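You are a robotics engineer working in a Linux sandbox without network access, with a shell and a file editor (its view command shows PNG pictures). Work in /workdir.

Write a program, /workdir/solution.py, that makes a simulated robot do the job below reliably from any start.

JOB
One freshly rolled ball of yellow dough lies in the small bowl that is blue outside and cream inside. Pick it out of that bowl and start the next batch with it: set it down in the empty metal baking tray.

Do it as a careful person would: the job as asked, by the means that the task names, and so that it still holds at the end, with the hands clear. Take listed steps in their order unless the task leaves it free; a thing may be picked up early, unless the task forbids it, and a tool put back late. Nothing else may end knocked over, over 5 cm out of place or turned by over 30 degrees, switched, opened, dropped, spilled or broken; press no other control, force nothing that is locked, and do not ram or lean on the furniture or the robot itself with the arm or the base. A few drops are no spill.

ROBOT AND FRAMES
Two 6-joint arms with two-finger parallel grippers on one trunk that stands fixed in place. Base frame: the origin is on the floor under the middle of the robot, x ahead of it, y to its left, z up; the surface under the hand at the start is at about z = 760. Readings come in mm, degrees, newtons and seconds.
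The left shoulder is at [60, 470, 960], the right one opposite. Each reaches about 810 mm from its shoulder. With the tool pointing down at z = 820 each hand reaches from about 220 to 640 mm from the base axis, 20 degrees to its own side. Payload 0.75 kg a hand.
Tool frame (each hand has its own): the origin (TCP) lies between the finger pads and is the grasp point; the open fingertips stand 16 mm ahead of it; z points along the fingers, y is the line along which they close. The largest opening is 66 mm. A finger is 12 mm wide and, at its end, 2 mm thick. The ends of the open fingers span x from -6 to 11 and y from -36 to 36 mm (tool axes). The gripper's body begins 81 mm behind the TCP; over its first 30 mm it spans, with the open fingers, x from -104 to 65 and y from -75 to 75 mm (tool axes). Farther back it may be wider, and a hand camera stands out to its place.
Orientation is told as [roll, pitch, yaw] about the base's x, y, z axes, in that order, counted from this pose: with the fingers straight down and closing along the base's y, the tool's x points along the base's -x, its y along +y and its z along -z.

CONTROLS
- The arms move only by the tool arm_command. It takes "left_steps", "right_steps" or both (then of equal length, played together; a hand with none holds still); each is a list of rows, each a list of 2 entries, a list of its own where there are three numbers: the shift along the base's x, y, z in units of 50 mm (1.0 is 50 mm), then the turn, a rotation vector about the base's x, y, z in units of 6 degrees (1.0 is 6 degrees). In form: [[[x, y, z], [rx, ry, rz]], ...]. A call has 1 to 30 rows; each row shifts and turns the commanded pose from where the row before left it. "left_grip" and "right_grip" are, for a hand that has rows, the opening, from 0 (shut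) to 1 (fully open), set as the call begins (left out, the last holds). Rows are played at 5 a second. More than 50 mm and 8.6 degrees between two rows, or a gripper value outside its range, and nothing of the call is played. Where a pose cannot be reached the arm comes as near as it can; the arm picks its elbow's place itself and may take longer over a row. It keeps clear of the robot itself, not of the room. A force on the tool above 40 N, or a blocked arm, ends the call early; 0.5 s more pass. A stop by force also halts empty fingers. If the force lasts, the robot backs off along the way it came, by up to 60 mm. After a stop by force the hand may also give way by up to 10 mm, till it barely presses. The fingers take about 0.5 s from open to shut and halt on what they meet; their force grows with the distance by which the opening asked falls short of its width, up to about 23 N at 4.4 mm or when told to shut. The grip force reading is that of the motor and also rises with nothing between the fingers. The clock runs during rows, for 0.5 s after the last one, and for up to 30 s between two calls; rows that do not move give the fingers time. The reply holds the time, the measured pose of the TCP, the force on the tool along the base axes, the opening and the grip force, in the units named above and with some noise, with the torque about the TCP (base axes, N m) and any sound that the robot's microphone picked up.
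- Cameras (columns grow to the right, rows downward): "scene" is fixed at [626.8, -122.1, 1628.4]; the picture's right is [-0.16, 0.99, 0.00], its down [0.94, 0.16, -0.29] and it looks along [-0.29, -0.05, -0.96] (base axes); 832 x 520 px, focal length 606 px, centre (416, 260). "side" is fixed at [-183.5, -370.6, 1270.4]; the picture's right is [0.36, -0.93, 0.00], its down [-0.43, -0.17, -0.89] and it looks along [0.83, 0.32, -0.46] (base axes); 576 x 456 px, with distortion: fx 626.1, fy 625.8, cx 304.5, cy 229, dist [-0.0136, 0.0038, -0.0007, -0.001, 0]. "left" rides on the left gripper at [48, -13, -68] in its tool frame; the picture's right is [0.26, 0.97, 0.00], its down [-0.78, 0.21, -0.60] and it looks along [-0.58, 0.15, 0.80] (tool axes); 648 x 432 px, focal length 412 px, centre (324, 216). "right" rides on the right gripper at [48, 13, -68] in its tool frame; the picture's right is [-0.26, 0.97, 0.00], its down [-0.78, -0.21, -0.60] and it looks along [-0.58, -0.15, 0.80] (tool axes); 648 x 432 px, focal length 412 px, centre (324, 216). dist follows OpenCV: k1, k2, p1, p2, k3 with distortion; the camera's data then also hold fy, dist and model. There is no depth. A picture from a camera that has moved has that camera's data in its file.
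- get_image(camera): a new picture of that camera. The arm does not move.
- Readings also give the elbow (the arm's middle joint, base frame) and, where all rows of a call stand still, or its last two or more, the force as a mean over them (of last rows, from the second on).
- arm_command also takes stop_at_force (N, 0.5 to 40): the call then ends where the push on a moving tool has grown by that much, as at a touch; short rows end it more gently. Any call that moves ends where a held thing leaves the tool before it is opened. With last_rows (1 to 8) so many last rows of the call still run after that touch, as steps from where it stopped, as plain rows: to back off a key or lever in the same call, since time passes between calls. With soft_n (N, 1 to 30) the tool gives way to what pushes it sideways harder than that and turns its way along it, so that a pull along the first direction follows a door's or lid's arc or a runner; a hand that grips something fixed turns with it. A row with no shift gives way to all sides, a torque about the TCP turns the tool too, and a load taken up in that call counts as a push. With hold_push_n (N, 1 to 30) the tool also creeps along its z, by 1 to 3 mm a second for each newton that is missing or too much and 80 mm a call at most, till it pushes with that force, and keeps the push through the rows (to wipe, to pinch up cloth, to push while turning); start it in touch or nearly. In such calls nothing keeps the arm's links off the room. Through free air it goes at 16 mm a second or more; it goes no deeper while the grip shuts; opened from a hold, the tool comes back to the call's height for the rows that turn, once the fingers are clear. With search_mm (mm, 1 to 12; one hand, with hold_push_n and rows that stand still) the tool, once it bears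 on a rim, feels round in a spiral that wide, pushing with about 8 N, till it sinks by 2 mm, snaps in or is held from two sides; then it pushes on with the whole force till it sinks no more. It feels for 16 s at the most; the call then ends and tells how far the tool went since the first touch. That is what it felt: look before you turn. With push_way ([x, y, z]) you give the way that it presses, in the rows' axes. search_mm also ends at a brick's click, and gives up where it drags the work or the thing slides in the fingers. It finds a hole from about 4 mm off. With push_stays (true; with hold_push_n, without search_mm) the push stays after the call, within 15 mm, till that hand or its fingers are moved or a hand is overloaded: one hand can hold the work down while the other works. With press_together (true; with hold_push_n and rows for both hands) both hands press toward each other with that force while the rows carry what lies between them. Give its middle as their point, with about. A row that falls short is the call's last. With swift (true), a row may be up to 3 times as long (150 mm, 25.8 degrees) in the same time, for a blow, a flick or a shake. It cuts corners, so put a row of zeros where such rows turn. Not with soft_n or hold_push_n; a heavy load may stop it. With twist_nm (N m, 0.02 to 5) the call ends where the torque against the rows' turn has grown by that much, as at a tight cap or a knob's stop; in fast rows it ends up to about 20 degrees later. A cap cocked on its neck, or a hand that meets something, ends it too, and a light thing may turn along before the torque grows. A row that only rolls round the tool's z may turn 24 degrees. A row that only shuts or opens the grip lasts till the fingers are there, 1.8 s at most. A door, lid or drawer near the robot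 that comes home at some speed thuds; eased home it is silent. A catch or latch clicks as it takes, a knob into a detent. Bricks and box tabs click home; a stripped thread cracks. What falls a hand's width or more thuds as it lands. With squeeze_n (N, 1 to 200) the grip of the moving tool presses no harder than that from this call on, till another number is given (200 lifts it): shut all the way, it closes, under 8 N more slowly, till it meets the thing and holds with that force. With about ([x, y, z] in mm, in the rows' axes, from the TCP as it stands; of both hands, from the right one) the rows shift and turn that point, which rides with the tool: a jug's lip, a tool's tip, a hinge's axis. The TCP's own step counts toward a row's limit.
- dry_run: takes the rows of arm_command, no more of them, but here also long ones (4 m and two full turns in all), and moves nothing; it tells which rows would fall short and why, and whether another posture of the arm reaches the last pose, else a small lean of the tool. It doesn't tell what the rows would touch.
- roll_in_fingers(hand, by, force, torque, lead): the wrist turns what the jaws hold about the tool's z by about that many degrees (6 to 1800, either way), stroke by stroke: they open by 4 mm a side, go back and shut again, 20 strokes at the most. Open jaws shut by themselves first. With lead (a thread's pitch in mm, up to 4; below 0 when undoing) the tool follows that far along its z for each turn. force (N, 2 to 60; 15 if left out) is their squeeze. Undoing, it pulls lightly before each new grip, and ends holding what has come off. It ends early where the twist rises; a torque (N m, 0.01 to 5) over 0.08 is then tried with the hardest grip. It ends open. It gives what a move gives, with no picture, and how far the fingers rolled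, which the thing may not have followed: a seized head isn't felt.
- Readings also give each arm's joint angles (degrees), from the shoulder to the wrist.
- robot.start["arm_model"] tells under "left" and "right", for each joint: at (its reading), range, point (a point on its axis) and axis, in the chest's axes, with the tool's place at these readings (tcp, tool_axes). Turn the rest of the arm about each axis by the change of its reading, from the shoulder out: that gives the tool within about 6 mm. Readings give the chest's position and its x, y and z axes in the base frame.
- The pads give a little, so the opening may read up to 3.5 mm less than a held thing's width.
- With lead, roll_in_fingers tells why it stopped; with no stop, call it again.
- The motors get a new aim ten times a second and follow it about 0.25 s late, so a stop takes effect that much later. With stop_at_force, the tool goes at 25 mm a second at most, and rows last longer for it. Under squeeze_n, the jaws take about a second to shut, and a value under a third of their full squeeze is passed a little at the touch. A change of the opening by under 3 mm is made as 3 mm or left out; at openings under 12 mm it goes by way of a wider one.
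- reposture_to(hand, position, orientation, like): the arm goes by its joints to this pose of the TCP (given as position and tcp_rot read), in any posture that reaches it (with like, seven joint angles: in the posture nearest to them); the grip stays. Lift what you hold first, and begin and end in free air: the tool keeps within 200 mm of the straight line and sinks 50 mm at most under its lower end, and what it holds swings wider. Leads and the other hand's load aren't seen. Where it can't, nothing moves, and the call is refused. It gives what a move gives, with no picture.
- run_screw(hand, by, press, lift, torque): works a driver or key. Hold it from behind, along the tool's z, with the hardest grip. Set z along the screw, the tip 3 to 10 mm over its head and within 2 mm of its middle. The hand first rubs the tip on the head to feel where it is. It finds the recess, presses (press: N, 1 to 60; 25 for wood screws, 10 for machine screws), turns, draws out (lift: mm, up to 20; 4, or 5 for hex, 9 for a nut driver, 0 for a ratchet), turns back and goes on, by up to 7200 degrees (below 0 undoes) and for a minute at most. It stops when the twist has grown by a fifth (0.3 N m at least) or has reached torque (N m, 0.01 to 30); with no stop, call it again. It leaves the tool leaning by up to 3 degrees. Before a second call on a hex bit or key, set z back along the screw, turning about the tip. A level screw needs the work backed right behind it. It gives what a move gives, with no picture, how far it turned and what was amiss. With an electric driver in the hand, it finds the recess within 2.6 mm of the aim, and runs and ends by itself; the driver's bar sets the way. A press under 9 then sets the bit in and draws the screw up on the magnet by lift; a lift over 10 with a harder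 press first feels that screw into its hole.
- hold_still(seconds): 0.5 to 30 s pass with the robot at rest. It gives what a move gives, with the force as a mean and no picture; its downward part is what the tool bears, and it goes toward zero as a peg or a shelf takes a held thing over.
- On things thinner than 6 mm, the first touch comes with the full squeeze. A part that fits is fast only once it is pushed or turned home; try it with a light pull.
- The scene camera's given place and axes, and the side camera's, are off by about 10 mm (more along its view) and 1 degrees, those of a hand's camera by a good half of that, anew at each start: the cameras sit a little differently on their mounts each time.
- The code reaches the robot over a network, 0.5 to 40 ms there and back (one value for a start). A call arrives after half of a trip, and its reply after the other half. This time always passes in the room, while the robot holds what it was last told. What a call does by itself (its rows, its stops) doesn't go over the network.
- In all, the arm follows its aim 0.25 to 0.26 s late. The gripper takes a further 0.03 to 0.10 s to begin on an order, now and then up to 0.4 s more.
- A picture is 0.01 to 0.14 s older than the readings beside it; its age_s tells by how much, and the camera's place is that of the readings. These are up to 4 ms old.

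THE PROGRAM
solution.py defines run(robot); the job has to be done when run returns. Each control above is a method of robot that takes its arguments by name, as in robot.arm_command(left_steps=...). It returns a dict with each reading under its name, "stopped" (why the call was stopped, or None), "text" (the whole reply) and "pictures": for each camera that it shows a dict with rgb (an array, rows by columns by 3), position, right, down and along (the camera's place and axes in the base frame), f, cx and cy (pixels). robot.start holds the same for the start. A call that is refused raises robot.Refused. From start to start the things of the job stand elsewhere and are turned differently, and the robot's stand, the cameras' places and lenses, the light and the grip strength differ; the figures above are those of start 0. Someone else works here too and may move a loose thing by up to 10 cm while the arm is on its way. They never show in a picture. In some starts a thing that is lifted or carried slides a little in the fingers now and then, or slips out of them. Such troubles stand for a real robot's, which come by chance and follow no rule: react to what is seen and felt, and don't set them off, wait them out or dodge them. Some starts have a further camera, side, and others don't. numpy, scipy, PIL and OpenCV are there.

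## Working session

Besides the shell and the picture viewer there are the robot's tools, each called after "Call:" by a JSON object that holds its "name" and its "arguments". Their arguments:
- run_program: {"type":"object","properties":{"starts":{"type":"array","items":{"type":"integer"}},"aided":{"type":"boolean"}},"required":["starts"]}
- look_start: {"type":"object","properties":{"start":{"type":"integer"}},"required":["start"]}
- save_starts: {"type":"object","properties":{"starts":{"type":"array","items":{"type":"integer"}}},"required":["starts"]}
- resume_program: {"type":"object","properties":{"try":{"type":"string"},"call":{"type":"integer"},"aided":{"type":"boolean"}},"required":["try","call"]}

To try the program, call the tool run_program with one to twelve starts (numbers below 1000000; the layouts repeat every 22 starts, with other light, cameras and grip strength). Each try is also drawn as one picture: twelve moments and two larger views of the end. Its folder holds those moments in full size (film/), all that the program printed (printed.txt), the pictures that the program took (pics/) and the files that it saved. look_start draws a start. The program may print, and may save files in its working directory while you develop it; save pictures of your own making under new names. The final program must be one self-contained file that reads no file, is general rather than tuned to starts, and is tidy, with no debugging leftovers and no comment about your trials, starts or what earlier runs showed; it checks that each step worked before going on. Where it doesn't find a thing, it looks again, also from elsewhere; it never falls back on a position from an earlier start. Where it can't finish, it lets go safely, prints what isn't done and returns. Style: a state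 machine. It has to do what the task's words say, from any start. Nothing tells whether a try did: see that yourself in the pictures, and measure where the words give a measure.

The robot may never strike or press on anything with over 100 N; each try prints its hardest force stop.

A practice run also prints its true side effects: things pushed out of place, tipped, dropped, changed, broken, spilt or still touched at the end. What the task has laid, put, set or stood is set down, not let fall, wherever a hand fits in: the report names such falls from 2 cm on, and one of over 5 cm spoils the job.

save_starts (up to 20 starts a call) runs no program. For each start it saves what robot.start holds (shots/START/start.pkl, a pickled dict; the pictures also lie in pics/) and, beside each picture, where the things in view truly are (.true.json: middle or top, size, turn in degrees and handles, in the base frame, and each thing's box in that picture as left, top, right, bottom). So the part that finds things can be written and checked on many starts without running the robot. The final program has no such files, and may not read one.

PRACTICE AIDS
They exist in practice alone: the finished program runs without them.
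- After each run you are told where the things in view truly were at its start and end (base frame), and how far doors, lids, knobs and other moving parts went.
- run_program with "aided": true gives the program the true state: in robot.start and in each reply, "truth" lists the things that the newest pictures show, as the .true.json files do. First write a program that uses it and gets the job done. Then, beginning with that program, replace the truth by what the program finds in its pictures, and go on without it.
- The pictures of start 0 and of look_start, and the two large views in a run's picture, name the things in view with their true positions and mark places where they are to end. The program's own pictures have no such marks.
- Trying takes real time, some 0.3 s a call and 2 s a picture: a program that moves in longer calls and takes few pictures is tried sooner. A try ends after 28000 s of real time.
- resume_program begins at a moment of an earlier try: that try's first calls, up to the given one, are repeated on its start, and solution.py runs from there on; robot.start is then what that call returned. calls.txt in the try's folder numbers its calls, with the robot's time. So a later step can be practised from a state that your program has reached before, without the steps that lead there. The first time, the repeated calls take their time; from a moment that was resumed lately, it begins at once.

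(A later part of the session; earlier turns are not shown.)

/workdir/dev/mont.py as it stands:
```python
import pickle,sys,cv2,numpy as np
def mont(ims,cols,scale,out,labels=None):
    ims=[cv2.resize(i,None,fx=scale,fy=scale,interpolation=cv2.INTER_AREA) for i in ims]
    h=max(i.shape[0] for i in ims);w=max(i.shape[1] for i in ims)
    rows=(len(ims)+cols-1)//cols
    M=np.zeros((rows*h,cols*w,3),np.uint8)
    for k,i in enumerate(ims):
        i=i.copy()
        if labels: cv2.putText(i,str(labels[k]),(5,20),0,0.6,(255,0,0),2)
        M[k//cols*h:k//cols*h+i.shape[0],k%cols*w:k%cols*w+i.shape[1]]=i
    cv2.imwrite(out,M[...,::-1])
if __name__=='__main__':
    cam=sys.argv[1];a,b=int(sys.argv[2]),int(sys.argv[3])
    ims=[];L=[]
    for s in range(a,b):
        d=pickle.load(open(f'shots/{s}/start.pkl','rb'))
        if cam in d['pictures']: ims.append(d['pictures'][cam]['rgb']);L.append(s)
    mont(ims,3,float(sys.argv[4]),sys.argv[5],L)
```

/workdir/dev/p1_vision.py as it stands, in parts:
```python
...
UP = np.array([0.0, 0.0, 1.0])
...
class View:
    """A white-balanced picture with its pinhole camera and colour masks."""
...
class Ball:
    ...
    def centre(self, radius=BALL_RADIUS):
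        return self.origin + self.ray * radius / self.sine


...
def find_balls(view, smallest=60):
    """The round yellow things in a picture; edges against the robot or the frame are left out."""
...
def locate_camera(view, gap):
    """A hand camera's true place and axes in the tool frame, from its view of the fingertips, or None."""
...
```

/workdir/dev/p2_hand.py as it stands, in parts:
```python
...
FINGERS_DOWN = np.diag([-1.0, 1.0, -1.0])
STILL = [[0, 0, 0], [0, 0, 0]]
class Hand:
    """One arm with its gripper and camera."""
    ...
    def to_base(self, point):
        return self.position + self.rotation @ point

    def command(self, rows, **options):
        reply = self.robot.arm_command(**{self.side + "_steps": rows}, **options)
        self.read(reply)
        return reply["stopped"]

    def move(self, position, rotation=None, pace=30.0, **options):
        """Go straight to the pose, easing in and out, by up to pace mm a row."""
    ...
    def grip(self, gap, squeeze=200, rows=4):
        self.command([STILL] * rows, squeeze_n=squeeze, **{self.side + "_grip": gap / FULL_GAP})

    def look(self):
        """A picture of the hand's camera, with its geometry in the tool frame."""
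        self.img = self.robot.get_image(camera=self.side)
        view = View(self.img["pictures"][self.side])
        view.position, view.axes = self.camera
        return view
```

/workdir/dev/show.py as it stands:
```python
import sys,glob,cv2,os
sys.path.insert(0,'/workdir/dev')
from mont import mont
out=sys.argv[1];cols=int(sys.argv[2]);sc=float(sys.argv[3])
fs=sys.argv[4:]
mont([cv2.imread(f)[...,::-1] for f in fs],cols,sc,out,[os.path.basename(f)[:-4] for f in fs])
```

Call:
{"name": "run_program", "arguments": {"starts": [4,6], "aided": true}}

```text
start 4: the program crashed; ended at 16 s after 17 calls; force stops 0; side effects: ball is still touched; picture: runs/004_start4/film.png
truly, at the start (base frame, mm): dough ball middle [400.0, -140.0, 778.0]; spare baking tray top [546.0, 249.0, 763.0], turned -103.0 degrees; small bowl middle [400.0, -140.0, 794.0], turned -90.0 degrees; spare baking tray middle [546.0, 249.0, 774.0], turned -103.0 degrees; dough ball middle [650.0, -166.0, 774.0]; dough ball middle [662.0, -209.0, 773.0]; dough ball middle [661.0, -261.0, 774.0]; dough ball middle [699.0, -167.0, 774.0]; dough ball middle [614.0, -352.0, 773.0]; dough ball middle [697.0, -206.0, 772.0]; tray of dough balls middle [666.0, -274.0, 774.0], turned -87.0 degrees; dough ball middle [661.0, -305.0, 772.0]
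truly, at the end (base frame, mm): dough ball middle [403.0, -138.0, 779.0]; spare baking tray top [546.0, 249.0, 763.0], turned -103.0 degrees; small bowl middle [403.0, -133.0, 794.0], turned -89.0 degrees; dough ball middle [650.0, -166.0, 774.0]; dough ball middle [662.0, -209.0, 773.0]; dough ball middle [661.0, -261.0, 774.0]; tray of dough balls middle [666.0, -274.0, 774.0], turned -87.0 degrees; dough ball middle [699.0, -167.0, 774.0]; dough ball middle [614.0, -352.0, 773.0]; dough ball middle [697.0, -206.0, 772.0]; dough ball middle [661.0, -305.0, 772.0]; dough ball middle [702.0, -247.0, 773.0]; dough ball middle [661.0, -355.0, 774.0]; dough ball middle [740.0, -160.0, 773.0]; dough ball middle [707.0, -303.0, 773.0]; dough ball middle [752.0, -201.0, 774.0]
hover 1.8 [ 372.6 -139.1  918.2] [ 0.6 -0.5  0. ] F [1.5 0.6 6.1] gap 50.0 0.0 None
still 2.5 [ 373.1 -139.4  917. ] [ 0.6 -0.5  0. ] F [0.7 1.6 5.7] gap 50.0 0.1 None
still 3.3 [ 373.1 -139.6  916.8] [ 0.6 -0.4  0. ] F [-0.1  1.4  6.3] gap 50.0 0.1 None
still 4.0 [ 373.1 -139.7  916.5] [ 0.6 -0.4  0. ] F [-0.2  1.3  5.4] gap 50.0 0.1 None
   see [-29.5 -21.9 137.2] share 1.00 base [ 403.5 -160.2  779.3] truth [ 400. -140.  778.]
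up70 6.0 [ 407.  -159.1  856.8] [ 0.7 -0.4  0.1] F [-0.1  2.2  5.7] gap 50.0 0.0 None
   see [ 6.9  1.6 80.2] share 1.00 base [ 400.7 -156.6  776.6] truth [ 400. -140.  778.]
up30 7.4 [ 406.5 -160.2  813.3] [ 0.7 -0.4  0. ] F [2.5 1.7 5.7] gap 50.0 0.0 None
   see [ 6.9  7.  37. ] share 1.00 base [ 399.9 -152.7  776.3] truth [ 400. -140.  778.]
up12 8.4 [ 400.4 -153.3  796.1] [ 0.5 -0.2  0.1] F [-3.5 -3.7  5.7] gap 50.0 0.0 None
   see [ 0.1  2.3 20.2] share 1.00 base [ 400.4 -150.8  775.9] truth [ 400. -140.  778.]
at 9.7 [ 402.2 -151.3  783.8] [0.3 0.1 0. ] F [-11.3 -10.2   7.4] gap 50.4 1.2 None
   see [1.6 1.8 7.7] share 1.00 base [ 400.6 -149.5  776.1] truth [ 400. -140.  778.]
at 10.5 [ 404.9 -148.8  783.7] [ 0.5 -0.2  0. ] F [-12.4 -11.3   6.8] gap 50.4 0.4 None
   see [2.8 0.8 7.7] share 1.00 base [ 402.1 -148.   776. ] truth [ 402. -138.  778.]
grip 16.2 [ 407.3 -147.5  782.3] [ 0.6 -0.5 -0.2] F [-5.6 -6.5  4.1] gap 5.2 5.1 None
_finger_gap: 5.2
right_grip_force: 5.1
right_joint angles: [42.8, 37.7, 0.0, 89.0, 0.2, 52.6, 42.9]
right_elbow: [229.0, -313.1, 1161.0]
right joints allow a turn about the tool's z of: [130.0, -210.0]
chest position: [-0.1, 0.2, 959.9]
chest axes: [[1.0, 0.0, 0.0], [0.0, 1.0, 0.0], [0.0, 0.0, 1.0]]
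Traceback (most recent call last):
  File "solution.py", line 378, in run
    h.grip(0,4,8);st('grip');print(h.reply['text'][-300:]);see()
                                                           ~~~^^
  File "solution.py", line 365, in see
    b=min(bs,key=lambda b:np.linalg.norm(h.to_base(b.centre())-B))
ValueError: min() iterable argument is empty

start 6: the program crashed; ended at 15 s after 17 calls; force stops 0; side effects: ball is still touched; picture: runs/004_start6/film.png
truly, at the start (base frame, mm): dough ball middle [400.0, -40.0, 778.0]; spare baking tray top [546.0, 291.0, 763.0], turned 96.0 degrees; small bowl middle [400.0, -40.0, 794.0], turned -90.0 degrees; spare baking tray middle [546.0, 291.0, 774.0], turned 96.0 degrees; dough ball middle [650.0, -66.0, 774.0]; dough ball middle [662.0, -109.0, 773.0]; dough ball middle [661.0, -161.0, 774.0]; dough ball middle [614.0, -252.0, 773.0]; dough ball middle [699.0, -67.0, 774.0]; tray of dough balls middle [666.0, -174.0, 774.0], turned -87.0 degrees; dough ball middle [697.0, -106.0, 772.0]; dough ball middle [661.0, -205.0, 772.0]; dough ball middle [702.0, -147.0, 773.0]; dough ball middle [661.0, -255.0, 774.0]; dough ball middle [740.0, -60.0, 773.0]
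truly, at the end (base frame, mm): dough ball middle [397.0, -46.0, 779.0]; spare baking tray top [546.0, 291.0, 763.0], turned 96.0 degrees; small bowl middle [400.0, -40.0, 794.0], turned -90.0 degrees; dough ball middle [650.0, -66.0, 774.0]; dough ball middle [662.0, -109.0, 773.0]; dough ball middle [661.0, -161.0, 774.0]; tray of dough balls middle [666.0, -174.0, 774.0], turned -87.0 degrees; dough ball middle [614.0, -252.0, 773.0]; dough ball middle [699.0, -67.0, 774.0]; dough ball middle [697.0, -106.0, 772.0]; dough ball middle [661.0, -205.0, 772.0]; dough ball middle [702.0, -147.0, 773.0]; dough ball middle [661.0, -255.0, 774.0]; spare baking tray middle [546.0, 291.0, 774.0], turned 96.0 degrees; dough ball middle [740.0, -60.0, 773.0]; dough ball middle [707.0, -203.0, 773.0]
hover 1.7 [369.5 -40.8 897.9] [-1.1  0.8  0.1] F [14.3 20.4  0.8] gap 50.0 0.0 None
still 2.5 [370.  -41.1 897.4] [-1.   0.7  0.1] F [15.3 21.   0.2] gap 50.0 0.1 None
still 3.2 [370.  -41.2 897.5] [-1.   0.7  0.1] F [14.  19.8  0.5] gap 50.0 0.0 None
still 3.9 [369.9 -41.7 896.4] [-1.1  0.8  0.1] F [15.4 22.3  0.4] gap 50.0 0.1 None
   see [-24.8   9.3 112.9] share 1.00 base [393.1 -34.6 783. ] truth [400. -40. 778.]
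up70 5.3 [395.7 -35.2 878.1] [0.  0.  0.1] F [-15.5 -19.3  -0.6] gap 50.0 0.1 None
   see [ 1.9  0.6 94.1] share 1.00 base [393.8 -34.6 784. ] truth [400. -40. 778.]
up30 6.9 [400.  -30.9 825.2] [ 0.8 -0.6  0.1] F [3.3 5.7 5.4] gap 50.0 0.1 None
   see [ 5.5 -5.8 43.1] share 1.00 base [395.  -36.1 781.9] truth [400. -40. 778.]
up12 8.0 [398.9 -36.8 802.7] [ 0.8 -0.6  0.1] F [4.2 5.3 4.7] gap 50.0 0.2 None
   see [ 3.4 -0.6 21.7] share 1.00 base [395.7 -37.1 781. ] truth [400. -40. 778.]
at 9.2 [399.2 -38.4 788.1] [ 0.6 -0.5  0.1] F [-0.5  1.1  5.3] gap 50.0 0.1 None
   see [3.3 0.8 7.7] share 1.00 base [395.9 -37.5 780.4] truth [400. -40. 778.]
grip 14.0 [399.3 -39.2 786.4] [ 0.5 -0.4  0.1] F [-3.6 -4.3  3.3] gap 0.0 23.5 None
inger_gap: 0.0
right_grip_force: 23.5
right_joint angles: [51.8, 50.8, 0.0, 62.2, 0.1, 66.4, 51.6]
right_elbow: [227.0, -258.0, 1103.0]
right joints allow a turn about the tool's z of: [120.0, -220.0]
chest position: [-0.1, -0.1, 960.0]
chest axes: [[1.0, 0.0, 0.0], [0.0, 1.0, 0.0], [0.0, 0.0, 1.0]]
   see [30.2 -5.6 -9. ] share 0.33 base [369.  -44.9 795.2] truth [400. -41. 779.]
lift 15.2 [396.3 -43.8 786.5] [-0.7  0.6  0. ] F [-1.3 -0.8 -2.8] gap 0.0 24.0 None
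Traceback (most recent call last):
  File "solution.py", line 379, in run
    h.move(h.position+UP*15,pace=8);st('lift');see()
                                               ~~~^^
  File "solution.py", line 365, in see
    b=min(bs,key=lambda b:np.linalg.norm(h.to_base(b.centre())-B))
ValueError: min() iterable argument is empty
```

```bash
cd /workdir; ls runs/004_start4/pics runs/004_start6/pics runs/004_start4/film | tr '\n' ' '; cat runs/004_start4/calls.txt | cut -c1-200; python3 dev/show.py dev/m2.png 3 0.9 $(ls runs/004_start4/pics/*_right.png | tail -3) $(ls runs/004_start6/pics/*_right.png | tail -3)
```

```text
runs/004_start4/film: 00_0s.png 01_0s.png 02_6s.png 03_6s.png 04_6s.png 05_6s.png 06_16s.png 07_16s.png 08_16s.png 09_16s.png 10_16s.png 11_16s.png  runs/004_start4/pics: 000_left.json 000_left.png 000_right.json 000_right.png 000_scene.json 000_scene.png 000_side.json 000_side.png 005_right.json 005_right.png 008_right.json 008_right.png 010_right.json 010_right.png 012_right.json 012_right.png 014_right.json 014_right.png 016_right.json 016_right.png 019_right.json 019_right.png  runs/004_start6/pics: 000_left.json 000_left.png 000_right.json 000_right.png 000_scene.json 000_scene.png 000_side.json 000_side.png 005_right.json 005_right.png 008_right.json 008_right.png 010_right.json 010_right.png 012_right.json 012_right.png 014_right.json 014_right.png 017_right.json 017_right.png 019_right.json 019_right.png 1 1.8 s arm_command
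2 2.5 s arm_command
3 3.3 s arm_command
4 4.0 s arm_command
5 4.0 s get_image
6 6.0 s arm_command
7 6.0 s get_image
8 7.4 s arm_command
9 7.5 s get_image
10 8.4 s arm_command
11 8.5 s get_image
12 9.7 s arm_command
13 9.7 s get_image
14 10.5 s arm_command
15 10.5 s get_image
16 16.2 s arm_command
17 16.2 s get_image
```

View /workdir/dev/m2.png

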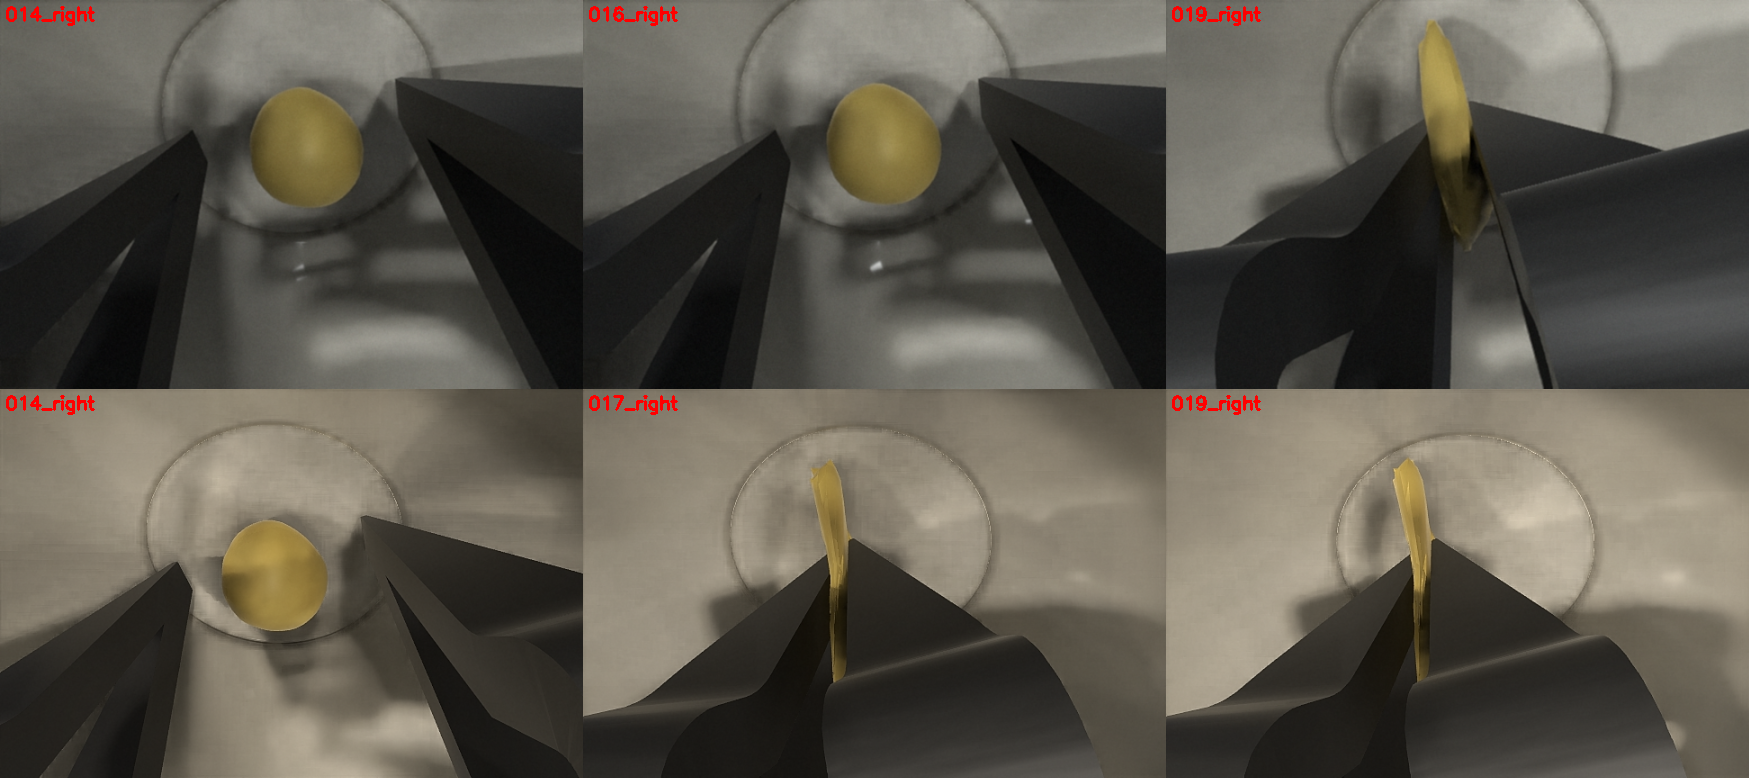

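View /workdir/runs/004_start6/film.png

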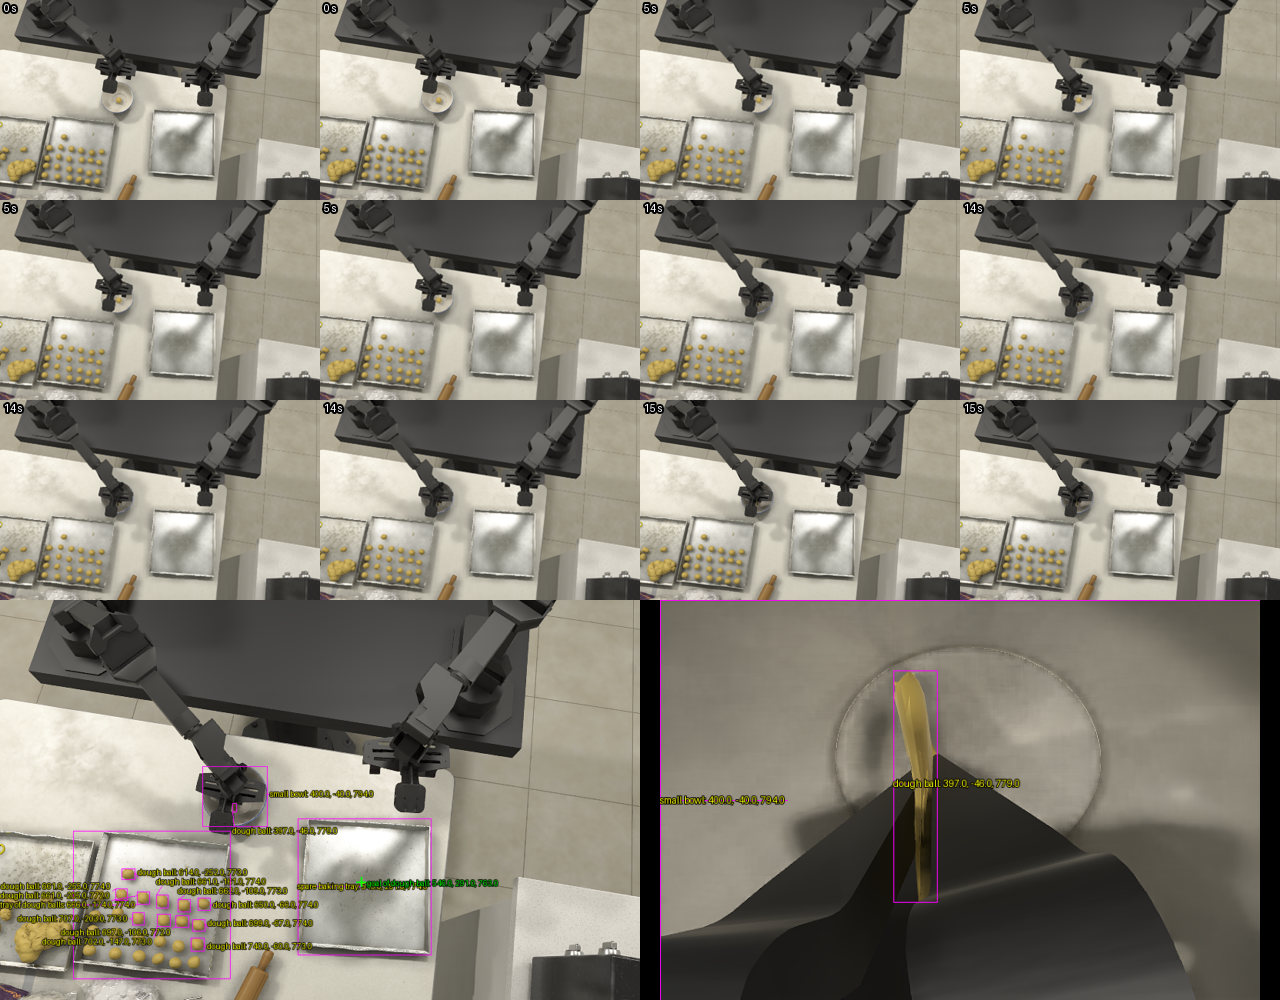

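```bash
cd /workdir; cat > dev/x1.py <<'E'

def run(robot):
    import pickle
    np.set_printoptions(precision=1,suppress=True,linewidth=200)
    h=Hand(robot,'right');log=[]
    v=View(robot.start['pictures']['right']);v.position,v.axes=h.camera
    h.camera=locate_camera(v,66)
    def tb(r,ref):
        b=[t for t in r['truth'] if t['name']=='dough ball']
        return min(b,key=lambda c:np.linalg.norm(np.array(c['centre'])-ref)) if b else None
    bowl=[t for t in robot.start['truth'] if t['name']=='small bowl'][0]
    B=np.array(tb(robot.start,bowl['centre'])['centre']);G=np.array([3.5,0,8.])
    def st(tag): 
        r=h.reply;print(tag,r['t'],h.position,'F',np.array(r['right_contact_force']),'gap',h.gap,r['right_grip_force'],r['stopped'])
    def see():
        nonlocal B
        v=h.look();bs=find_balls(v,400);T=tb(h.img,B)
        if not bs: print('  none',T);return
        b=min(bs,key=lambda b:np.linalg.norm(h.to_base(b.centre())-B))
        c=b.centre(12.8);B=h.to_base(c)
        K=np.array(T['corners'])
        print('   see',c,'share %.2f'%b.share,'base',B,'truth',T['centre'],T['top_z'],np.ptp(K,axis=0))
        return c
    h.move(B+[-25,0,130],FINGERS_DOWN,right_grip=42/66);see()
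    for up in (60,15):
        h.move(B-h.rotation@G+UP*up,pace=15);see()
    for i in range(4):
        h.move(B-h.rotation@G,pace=8);st('at');c=see()
        if np.linalg.norm(c-G)<2:break
    mode=round(B[1]/100)
    if mode==0:
        for g in (31,28,25,22,19):
            h.grip(g,200,3);st('grip %d'%g);see()
            for k in range(2): h.command([STILL]*5);st('   wait')
    elif mode==-3:
        for sq in (1,1.5,2,2.5,3):
            h.grip(0,sq,3);st('squeeze %.1f'%sq)
            for k in range(3): h.command([STILL]*5);st('   wait')
            see()
    else:
        h.grip(31,200,3);st('grip');h.grip(24,200,3);st('grip');see()
    h.move(h.position+UP*40,pace=8);st('lift');see()
    h.move(h.position+UP*50,pace=15);st('lift');B=h.to_base(G);see()
    h.move(h.position+[-20,130,0],pace=25);st('carry');B=h.to_base(G);see()
    h.move(h.position+[20,-130,0],pace=25);st('carry');B=h.to_base(G);see()
    h.move(h.position-UP*70,pace=12);st('down');B=h.to_base(G);see()
    h.grip(42);st('open');see()
    h.move(h.position+UP*120);see()
E
cat dev/p1_vision.py dev/p2_hand.py dev/x1.py > solution.py
```

```text
(no output)
```

Call:
{"name": "run_program", "arguments": {"starts": [6,0,3], "aided": true}}

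```text
start 6: the program ran to its end; ended at 40 s after 42 calls; force stops 0; side effects: none; picture: runs/005_start6/film.png
truly, at the start (base frame, mm): dough ball middle [400.0, -40.0, 778.0]; spare baking tray top [546.0, 291.0, 763.0], turned 96.0 degrees; small bowl middle [400.0, -40.0, 794.0], turned -90.0 degrees; spare baking tray middle [546.0, 291.0, 774.0], turned 96.0 degrees; dough ball middle [650.0, -66.0, 774.0]; dough ball middle [662.0, -109.0, 773.0]; dough ball middle [661.0, -161.0, 774.0]; dough ball middle [614.0, -252.0, 773.0]; dough ball middle [699.0, -67.0, 774.0]; tray of dough balls middle [666.0, -174.0, 774.0], turned -87.0 degrees; dough ball middle [697.0, -106.0, 772.0]; dough ball middle [661.0, -205.0, 772.0]; dough ball middle [702.0, -147.0, 773.0]; dough ball middle [661.0, -255.0, 774.0]; dough ball middle [740.0, -60.0, 773.0]
truly, at the end (base frame, mm): dough ball middle [409.0, -42.0, 776.0]; spare baking tray top [546.0, 291.0, 763.0], turned 96.0 degrees; small bowl middle [399.0, -26.0, 794.0], turned -92.0 degrees; dough ball middle [650.0, -66.0, 774.0]; dough ball middle [614.0, -252.0, 773.0]; dough ball middle [662.0, -109.0, 773.0]; dough ball middle [661.0, -161.0, 774.0]; tray of dough balls middle [666.0, -174.0, 774.0], turned -87.0 degrees; dough ball middle [661.0, -205.0, 772.0]; dough ball middle [697.0, -106.0, 772.0]; dough ball middle [699.0, -67.0, 774.0]; dough ball middle [661.0, -255.0, 774.0]; dough ball middle [702.0, -147.0, 773.0]; dough ball middle [707.0, -203.0, 773.0]; spare baking tray middle [546.0, 291.0, 774.0], turned 96.0 degrees; dough ball middle [704.0, -252.0, 772.0]
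gap 31.0 0.0 None
   wait 10.7 [399.1 -37.6 786.4] F [2.2 6.  5.9] gap 31.0 0.3 None
grip 28 11.8 [399.  -37.3 786.5] F [-4.  -3.3  4.7] gap 28.2 0.3 None
   see [ 3.6 -1.4  5.2] share 0.78 base [395.4 -38.6 781.3] truth [400.0, -41.0, 778.0] 791.0 [28. 25.  6.]
   wait 13.4 [399.  -37.2 786.4] F [-4.1 -3.8  3.8] gap 28.0 0.2 None
   wait 14.9 [399.  -37.2 786.4] F [-3.2 -3.1  4.2] gap 28.0 0.2 None
grip 25 16.0 [398.9 -37.1 786.4] F [2.7 7.3 4.4] gap 25.2 0.4 None
   see [ 3.8 -0.2  4.9] share 0.72 base [395.2 -37.2 781.5] truth [400.0, -40.0, 777.0] 791.0 [28. 25.  2.]
   wait 17.6 [398.9 -37.1 786.4] F [2.9 6.3 4.8] gap 25.2 0.4 None
   wait 19.1 [398.9 -37.1 786.4] F [1.8 4.9 5. ] gap 25.2 0.7 None
grip 22 20.4 [398.9 -37.  786.3] F [2.9 5.6 4.3] gap 21.5 1.0 None
   see [4.8 0.4 3.3] share 0.67 base [394.2 -36.6 783. ] truth [400.0, -39.0, 778.0] 791.0 [29. 21.  2.]
   wait 22.0 [398.9 -37.  786.3] F [2.7 4.4 5.4] gap 21.5 1.1 None
   wait 23.5 [398.9 -37.  786.3] F [1.3 3.6 4.7] gap 21.5 0.7 None
grip 19 24.9 [398.8 -36.9 786.1] F [3.  6.2 4.7] gap 19.0 1.2 None
   see [6.6 1.2 0.4] share 0.56 base [392.2 -35.7 785.7] truth [400.0, -39.0, 778.0] 792.0 [26. 11.  1.]
   wait 26.4 [398.8 -36.9 786.1] F [3.  5.2 5.1] gap 19.0 0.2 None
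   wait 27.9 [398.8 -36.9 786.1] F [1.9 4.6 6. ] gap 18.8 0.7 None
lift 29.9 [393.6 -45.1 800.1] F [-1.3 -3.2 -9.7] gap 18.5 0.8 None
   see [ 7.   1.6 -0.1] share 0.56 base [386.6 -43.5 800.3] truth [394.0, -48.0, 792.0] 806.0 [27. 12.  2.]
lift 31.4 [396.1 -42.5 850.5] F [-1.  -1.9 -9.6] gap 18.5 0.6 None
   see [ 7.6  1.6 -1.1] share 0.50 base [388.5 -40.9 851.7] truth [397.0, -45.0, 842.0] 857.0 [26. 12.  1.]
carry 32.8 [389.3  27.6 872.3] F [ -9.4 -14.4   0.3] gap 18.5 0.2 None
   see [ 7.4  1.1 -0. ] share 0.56 base [381.9  28.7 872.3] truth [385.0, 18.0, 850.0] 864.0 [26. 11.  2.]
carry 34.8 [ 407.  -103.1  856.7] F [15.5 17.5 -2.8] gap 18.5 0.1 None
   see [ 7.6  1.6 -1.1] share 0.50 base [ 399.4 -101.5  857.9] truth [408.0, -106.0, 849.0] 863.0 [26. 12.  1.]
down 37.0 [ 411.1 -103.3  807.8] F [4.  4.5 5.5] gap 18.5 0.1 None
   see [ 8.   1.8 -1.3] share 0.44 base [ 403.1 -101.5  809. ] truth [412.0, -106.0, 800.0] 814.0 [26. 12.  1.]
open 38.5 [ 409.7 -103.1  806.3] F [-3.2 -2.6  3.7] gap 41.5 0.1 None
   see [10.9 16.7 16.5] share 0.89 base [399.  -86.1 790. ] truth [407.0, -89.0, 779.0] 791.0 [26. 16. 10.]
   see [20.7 51.5 62.8] share 0.39 base [385.6 -55.2 839.6] truth [409.0, -42.0, 776.0] 786.0 [27. 18.  6.]

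start 0: the program ran to its end; ended at 52 s after 49 calls; force stops 0; side effects: none; picture: runs/005_start0/film.png
truly, at the start (base frame, mm): dough ball middle [400.0, -340.0, 778.0]; spare baking tray top [531.0, -28.0, 763.0], turned 86.0 degrees; small bowl middle [400.0, -340.0, 794.0], turned -90.0 degrees; spare baking tray middle [531.0, -28.0, 774.0], turned 86.0 degrees; dough ball middle [650.0, -366.0, 774.0]; dough ball middle [662.0, -409.0, 773.0]; dough ball middle [614.0, -552.0, 773.0]; dough ball middle [661.0, -461.0, 774.0]; dough ball middle [661.0, -505.0, 772.0]; tray of dough balls middle [666.0, -474.0, 774.0], turned -87.0 degrees; dough ball middle [697.0, -406.0, 772.0]; dough ball middle [699.0, -367.0, 774.0]; dough ball middle [702.0, -447.0, 773.0]; dough ball middle [661.0, -555.0, 774.0]
truly, at the end (base frame, mm): dough ball middle [399.0, -327.0, 774.0]; spare baking tray top [531.0, -28.0, 763.0], turned 86.0 degrees; small bowl middle [400.0, -340.0, 794.0], turned -90.0 degrees; dough ball middle [650.0, -366.0, 774.0]; dough ball middle [662.0, -409.0, 773.0]; spare baking tray middle [531.0, -28.0, 774.0], turned 86.0 degrees; dough ball middle [661.0, -461.0, 774.0]; dough ball middle [614.0, -552.0, 773.0]; dough ball middle [699.0, -367.0, 774.0]; tray of dough balls middle [666.0, -474.0, 774.0], turned -87.0 degrees; dough ball middle [697.0, -406.0, 772.0]; dough ball middle [661.0, -505.0, 772.0]; dough ball middle [702.0, -447.0, 773.0]; dough ball middle [661.0, -555.0, 774.0]; dough ball middle [740.0, -360.0, 773.0]; dough ball middle [707.0, -503.0, 773.0]
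]], 'top_z': 806.0}
squeeze 2.5 28.5 [ 399.7 -340.1  784.1] F [-1.2 -0.4  2.8] gap 5.2 3.2 None
   wait 30.0 [ 399.6 -340.1  784. ] F [-0.9 -1.2  2.5] gap 5.2 2.9 None
   wait 31.5 [ 399.6 -340.1  784. ] F [-1.2 -0.5  2.5] gap 5.2 2.8 None
   wait 33.1 [ 399.6 -340.1  783.9] F [-1.2 -1.5  2.8] gap 5.2 2.6 None
  none {'name': 'dough ball', 'centre': [399.0, -341.0, 780.0], 'corners': [[426.0, -342.0, 776.0], [428.0, -338.0, 775.0], [371.0, -339.0, 774.0], [373.0, -343.0, 775.0]], 'top_z': 808.0}
squeeze 3.0 34.3 [ 399.5 -340.1  783.9] F [-1.   0.4  3.3] gap 5.2 2.5 None
   wait 35.8 [ 399.5 -340.   783.9] F [-0.6  0.3  3.4] gap 5.2 3.2 None
   wait 37.3 [ 399.5 -340.   783.9] F [0.2 0.2 2.6] gap 5.2 2.2 None
   wait 38.9 [ 399.5 -340.   783.9] F [-0.3 -0.9  3.2] gap 5.2 2.7 None
  none {'name': 'dough ball', 'centre': [399.0, -340.0, 780.0], 'corners': [[428.0, -339.0, 783.0], [429.0, -338.0, 775.0], [371.0, -339.0, 774.0], [372.0, -343.0, 775.0]], 'top_z': 808.0}
lift 40.8 [ 392.5 -342.8  811.5] F [ -2.6  -1.  -10.2] gap 5.1 2.4 None
  none {'name': 'dough ball', 'centre': [392.0, -343.0, 808.0], 'corners': [[422.0, -342.0, 810.0], [422.0, -341.0, 801.0], [363.0, -343.0, 801.0], [364.0, -346.0, 802.0]], 'top_z': 836.0}
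lift 42.4 [ 394.  -342.3  860.5] F [ -2.7  -0.5 -11.2] gap 5.1 2.4 None
   see [-227.8  -16.4   63.6] share 0.39 base [ 620.1 -359.   791.1] truth [394.0, -343.0, 857.0] 886.0 [59.  6.  9.]
carry 44.4 [ 378.5 -213.   871.9] F [-12.3 -11.6  -0.5] gap 5.1 1.8 None
  none {'name': 'dough ball', 'centre': [379.0, -214.0, 868.0], 'corners': [[409.0, -212.0, 871.0], [410.0, -211.0, 862.0], [350.0, -213.0, 861.0], [351.0, -217.0, 861.0]], 'top_z': 897.0}
carry 46.4 [ 398.1 -339.2  864.7] F [15.7  7.2 -3.4] gap 5.0 1.8 None
   see [-55.8   8.9 138. ] share 0.33 base [ 451.  -331.4  725.5] truth [398.0, -340.0, 861.0] 890.0 [60.  5. 10.]
down 48.6 [ 401.3 -339.9  807.6] F [4.1 3.  6.1] gap 5.0 1.7 None
  none {'name': 'dough ball', 'centre': [401.0, -340.0, 804.0], 'corners': [[432.0, -338.0, 806.0], [433.0, -338.0, 797.0], [372.0, -339.0, 796.0], [373.0, -343.0, 797.0]], 'top_z': 833.0}
open 50.6 [ 401.1 -339.7  807.3] F [0.9 0.9 0.3] gap 42.0 0.0 None
  none {'name': 'dough ball', 'centre': [401.0, -335.0, 780.0], 'corners': [[433.0, -335.0, 773.0], [432.0, -332.0, 781.0], [372.0, -335.0, 782.0], [373.0, -340.0, 776.0]], 'top_z': 806.0}
   see [14.7 15.9 48. ] share 0.50 base [ 381.4 -326.   862.5] truth [399.0, -327.0, 774.0] 780.0 [60. 37. 11.]

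start 3: the program ran to its end; ended at 24 s after 31 calls; force stops 0; side effects: none; picture: runs/005_start3/film.png
truly, at the start (base frame, mm): dough ball middle [400.0, -140.0, 778.0]; spare baking tray top [622.0, 242.0, 763.0], turned 90.0 degrees; small bowl middle [400.0, -140.0, 794.0], turned -90.0 degrees; spare baking tray middle [622.0, 242.0, 774.0], turned 90.0 degrees; dough ball middle [650.0, -166.0, 774.0]; dough ball middle [662.0, -210.0, 773.0]; dough ball middle [661.0, -261.0, 774.0]; dough ball middle [614.0, -353.0, 773.0]; tray of dough balls middle [666.0, -275.0, 774.0], turned -87.0 degrees; dough ball middle [699.0, -167.0, 774.0]; dough ball middle [661.0, -305.0, 772.0]; dough ball middle [697.0, -206.0, 772.0]
truly, at the end (base frame, mm): dough ball middle [404.0, -139.0, 778.0]; spare baking tray top [622.0, 242.0, 763.0], turned 90.0 degrees; small bowl middle [400.0, -140.0, 794.0], turned -90.0 degrees; dough ball middle [650.0, -166.0, 774.0]; dough ball middle [662.0, -210.0, 773.0]; dough ball middle [661.0, -261.0, 774.0]; dough ball middle [699.0, -167.0, 774.0]; dough ball middle [614.0, -353.0, 773.0]; tray of dough balls middle [666.0, -275.0, 774.0], turned -87.0 degrees; dough ball middle [697.0, -206.0, 772.0]; dough ball middle [661.0, -305.0, 772.0]; spare baking tray middle [622.0, 242.0, 774.0], turned 90.0 degrees; dough ball middle [702.0, -247.0, 773.0]; dough ball middle [661.0, -356.0, 774.0]; dough ball middle [740.0, -160.0, 773.0]; dough ball middle [707.0, -303.0, 773.0]
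   see [-26.4   7.6 134. ] share 1.00 base [ 401.9 -130.9  782.6] truth [400.0, -140.0, 778.0] 791.0 [28. 25.  6.]
   see [ 1.5  3.7 64.9] share 1.00 base [ 399.  -130.   781.1] truth [400.0, -140.0, 778.0] 791.0 [28. 25.  6.]
   see [10.1 -2.1 28. ] share 1.00 base [ 396.6 -129.6  780.1] truth [400.0, -140.0, 778.0] 791.0 [28. 25.  6.]
at 6.8 [ 401.7 -130.8  787.9] F [2.8 3.1 5.9] gap 42.0 0.0 None
   see [6.1 0.  7.9] share 0.89 base [ 395.7 -130.7  779.9] truth [400.0, -140.0, 778.0] 791.0 [28. 25.  6.]
at 7.5 [ 399.2 -131.4  785.4] F [7.9 6.1 6.5] gap 41.8 0.0 None
   see [3.7 0.5 5.5] share 0.89 base [ 395.5 -130.8  779.9] truth [400.0, -140.0, 778.0] 791.0 [28. 25.  6.]
at 8.3 [ 399.1 -131.4  785.3] F [12.8  9.1  4.4] gap 42.0 0.1 None
   see [3.7 0.5 5.5] share 0.83 base [ 395.5 -130.8  779.8] truth [400.0, -140.0, 778.0] 791.0 [28. 25.  6.]
at 9.0 [ 398.9 -131.6  785.5] F [6.4 3.4 0.4] gap 42.0 0.8 None
   see [3.6 0.6 5.5] share 0.83 base [ 395.3 -130.9  780. ] truth [400.0, -140.0, 778.0] 791.0 [28. 25.  6.]
grip 10.2 [ 396.4 -131.1  785.4] F [8.7 8.6 2.4] gap 31.0 0.0 None
grip 11.3 [ 395.6 -130.9  785.6] F [ 4.3  3.3 -0.1] gap 24.0 0.3 None
   see [1.9 0.2 4.3] share 0.67 base [ 393.6 -130.7  781.3] truth [399.0, -140.0, 778.0] 791.0 [28. 25.  2.]
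lift 13.3 [ 391.1 -135.7  808.4] F [-0.5 -1.3 -9.5] gap 24.0 0.1 None
   see [2.1 0.2 7.7] share 0.72 base [ 388.8 -135.7  800.7] truth [394.0, -145.0, 797.0] 811.0 [26. 24.  7.]
lift 14.8 [ 392.8 -134.3  858.8] F [-0.5 -1.9 -8.7] gap 24.0 0.1 None
   see [2.  0.1 7.8] share 0.83 base [ 390.6 -134.4  851.1] truth [396.0, -143.0, 847.0] 861.0 [26. 24.  7.]
carry 16.8 [375.9  -1.7 877. ] F [-16.  -24.1  -2.1] gap 24.0 0.3 None
   see [ 0.5  0.6 10.5] share 0.83 base [375.4  -1.1 866.5] truth [383.0, -12.0, 862.0] 875.0 [21. 19.  1.]
carry 18.7 [ 393.4 -129.9  863.4] F [15.2 16.  -3.7] gap 24.0 0.1 None
   see [ 0.3 -0.3 10.9] share 0.83 base [ 392.9 -130.4  852.5] truth [398.0, -138.0, 849.0] 862.0 [22. 19.  1.]
down 20.9 [ 396.1 -128.2  812.8] F [0.  1.  4.6] gap 24.0 0.1 None
   see [ 0.5  0.2 10.6] share 0.78 base [ 395.7 -127.9  802.2] truth [401.0, -137.0, 798.0] 811.0 [21. 19.  1.]
open 22.4 [ 396.2 -128.   812.3] F [0.6 3.  6.5] gap 42.0 0.1 None
   see [-2.6 -1.8 29.6] share 1.00 base [ 399.2 -129.5  782.7] truth [404.0, -139.0, 778.0] 791.0 [25. 17.  5.]
   see [-13.4   4.8 124.4] share 1.00 base [ 405.  -129.2  784.1] truth [404.0, -139.0, 778.0] 791.0 [25. 17.  5.]
```

```bash
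cd /workdir; head -22 runs/005_start0/printed.txt | cut -c1-200; echo; head -14 runs/005_start6/printed.txt | cut -c1-200;  ls runs/005_start6/pics/*_right.png | tr '\n' ' '; python3 dev/show.py dev/m2.png 4 0.7 $(ls runs/005_start6/pics/*_right.png | tail -11 | head -4)  $(ls runs/005_start3/pics/*_right.png | tail -8)
```

```text
   see [-21.4   1.5 132.3] share 1.00 base [ 398.9 -337.8  782.1] truth [400.0, -340.0, 778.0] 791.0 [28. 25.  6.]
   see [-2.5  0.1 65.1] share 1.00 base [ 399.  -338.8  781.3] truth [400.0, -340.0, 778.0] 791.0 [28. 25.  6.]
   see [ 7.2 -1.5 26.3] share 1.00 base [ 398.8 -339.   780. ] truth [400.0, -340.0, 778.0] 791.0 [28. 25.  6.]
at 6.8 [ 404.5 -338.3  788.7] F [3.1 1.3 6. ] gap 42.0 0.1 None
   see [ 6.2 -0.7  9.2] share 1.00 base [ 398.4 -339.   779.5] truth [400.0, -340.0, 778.0] 791.0 [28. 25.  6.]
at 7.6 [ 401.7 -339.5  786.6] F [5.3 2.  5.2] gap 42.0 0.1 None
   see [3.5 0.3 7.2] share 1.00 base [ 398.2 -339.2  779.4] truth [400.0, -340.0, 778.0] 791.0 [28. 25.  6.]
squeeze 1.0 10.6 [ 401.1 -339.4  785.2] F [5.  0.1 4.7] gap 13.9 0.9 None
   wait 12.2 [ 400.8 -339.5  785. ] F [3.5 1.6 4.9] gap 13.9 1.0 None
   wait 13.7 [ 400.7 -339.8  784.8] F [-0.8  0.   1.6] gap 10.3 1.5 None
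   wait 15.2 [ 400.3 -339.7  784.9] F [0.2 0.4 2. ] gap 10.2 2.1 None
   see [ 18.6  -5.6 -21.8] share 0.39 base [ 381.5 -345.2  806.6] truth [399.0, -340.0, 779.0] 797.0 [36.  9.  1.]
squeeze 1.5 16.4 [ 400.2 -339.7  784.8] F [-1.  -0.4  2.2] gap 10.2 0.8 None
   wait 17.9 [ 400.1 -339.7  784.7] F [ 0.  -1.   2.8] gap 10.2 1.0 None
   wait 19.5 [ 400.  -339.7  784.6] F [-0.6 -1.3  2.7] gap 10.2 0.6 None
   wait 21.0 [ 399.9 -339.7  784.5] F [-1.  -0.3  2.8] gap 10.2 0.9 None
   see [ 18.9  -5.7 -22.2] share 0.33 base [ 380.9 -345.4  806.6] truth [399.0, -340.0, 779.0] 797.0 [37.  9.  1.]
squeeze 2.0 22.7 [ 399.9 -340.1  784.4] F [-0.3 -0.9  3. ] gap 5.5 2.9 None
   wait 24.2 [ 399.8 -340.1  784.2] F [-1.1 -1.4  1.8] gap 5.5 3.0 None
   wait 25.8 [ 399.7 -340.1  784.2] F [-1.  -0.5  1.8] gap 5.4 3.1 None
   wait 27.3 [ 399.7 -340.1  784.1] F [-0.9 -0.5  3.1] gap 5.4 2.6 None
  none {'name': 'dough ball', 'centre': [399.0, -341.0, 780.0], 'corners': [[424.0, -342.0, 776.0], [427.0, -337.0, 775.0], [372.0, -339.0, 774.0], [374.0, -343.0, 775.0]], 'top_z': 806.0}

   see [-25.1   8.9 114. ] share 1.00 base [393.1 -34.4 783. ] truth [400.0, -40.0, 778.0] 791.0 [28. 25.  6.]
   see [ 1.7  0.5 82.8] share 1.00 base [394.4 -35.  783.1] truth [400.0, -40.0, 778.0] 791.0 [28. 25.  6.]
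   see [ 6.4 -4.8 31.2] share 1.00 base [395.3 -36.4 781.5] truth [400.0, -40.0, 778.0] 791.0 [28. 25.  6.]
at 6.4 [399.5 -36.9 788.5] F [3.4 6.  5.3] gap 42.0 0.1 None
   see [ 3.5 -0.7  7.9] share 1.00 base [396.1 -37.5 780.5] truth [400.0, -40.0, 778.0] 791.0 [28. 25.  6.]
grip 31 7.6 [399.1 -37.5 786.5] F [3.7 6.3 4.9] gap 31.0 0.4 None
   see [3.5 0.1 5.3] share 0.89 base [395.6 -37.4 781.1] truth [400.0, -40.0, 778.0] 791.0 [28. 25.  6.]
   wait 9.2 [399.1 -37.5 786.4] F [4.  6.1 4.7] gap 31.0 0.0 None
   wait 10.7 [399.1 -37.6 786.4] F [2.2 6.  5.9] gap 31.0 0.3 None
grip 28 11.8 [399.  -37.3 786.5] F [-4.  -3.3  4.7] gap 28.2 0.3 None
   see [ 3.6 -1.4  5.2] share 0.78 base [395.4 -38.6 781.3] truth [400.0, -41.0, 778.0] 791.0 [28. 25.  6.]
   wait 13.4 [399.  -37.2 786.4] F [-4.1 -3.8  3.8] gap 28.0 0.2 None
   wait 14.9 [399.  -37.2 786.4] F [-3.2 -3.1  4.2] gap 28.0 0.2 None
grip 25 16.0 [398.9 -37.1 786.4] F [2.7 7.3 4.4] gap 25.2 0.4 None
runs/005_start6/pics/000_right.png runs/005_start6/pics/002_right.png runs/005_start6/pics/004_right.png runs/005_start6/pics/007_right.png runs/005_start6/pics/009_right.png runs/005_start6/pics/011_right.png runs/005_start6/pics/016_right.png runs/005_start6/pics/021_right.png runs/005_start6/pics/025_right.png runs/005_start6/pics/030_right.png runs/005_start6/pics/035_right.png runs/005_start6/pics/037_right.png runs/005_start6/pics/039_right.png runs/005_start6/pics/042_right.png runs/005_start6/pics/044_right.png runs/005_start6/pics/046_right.png runs/005_start6/pics/049_right.png 
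```

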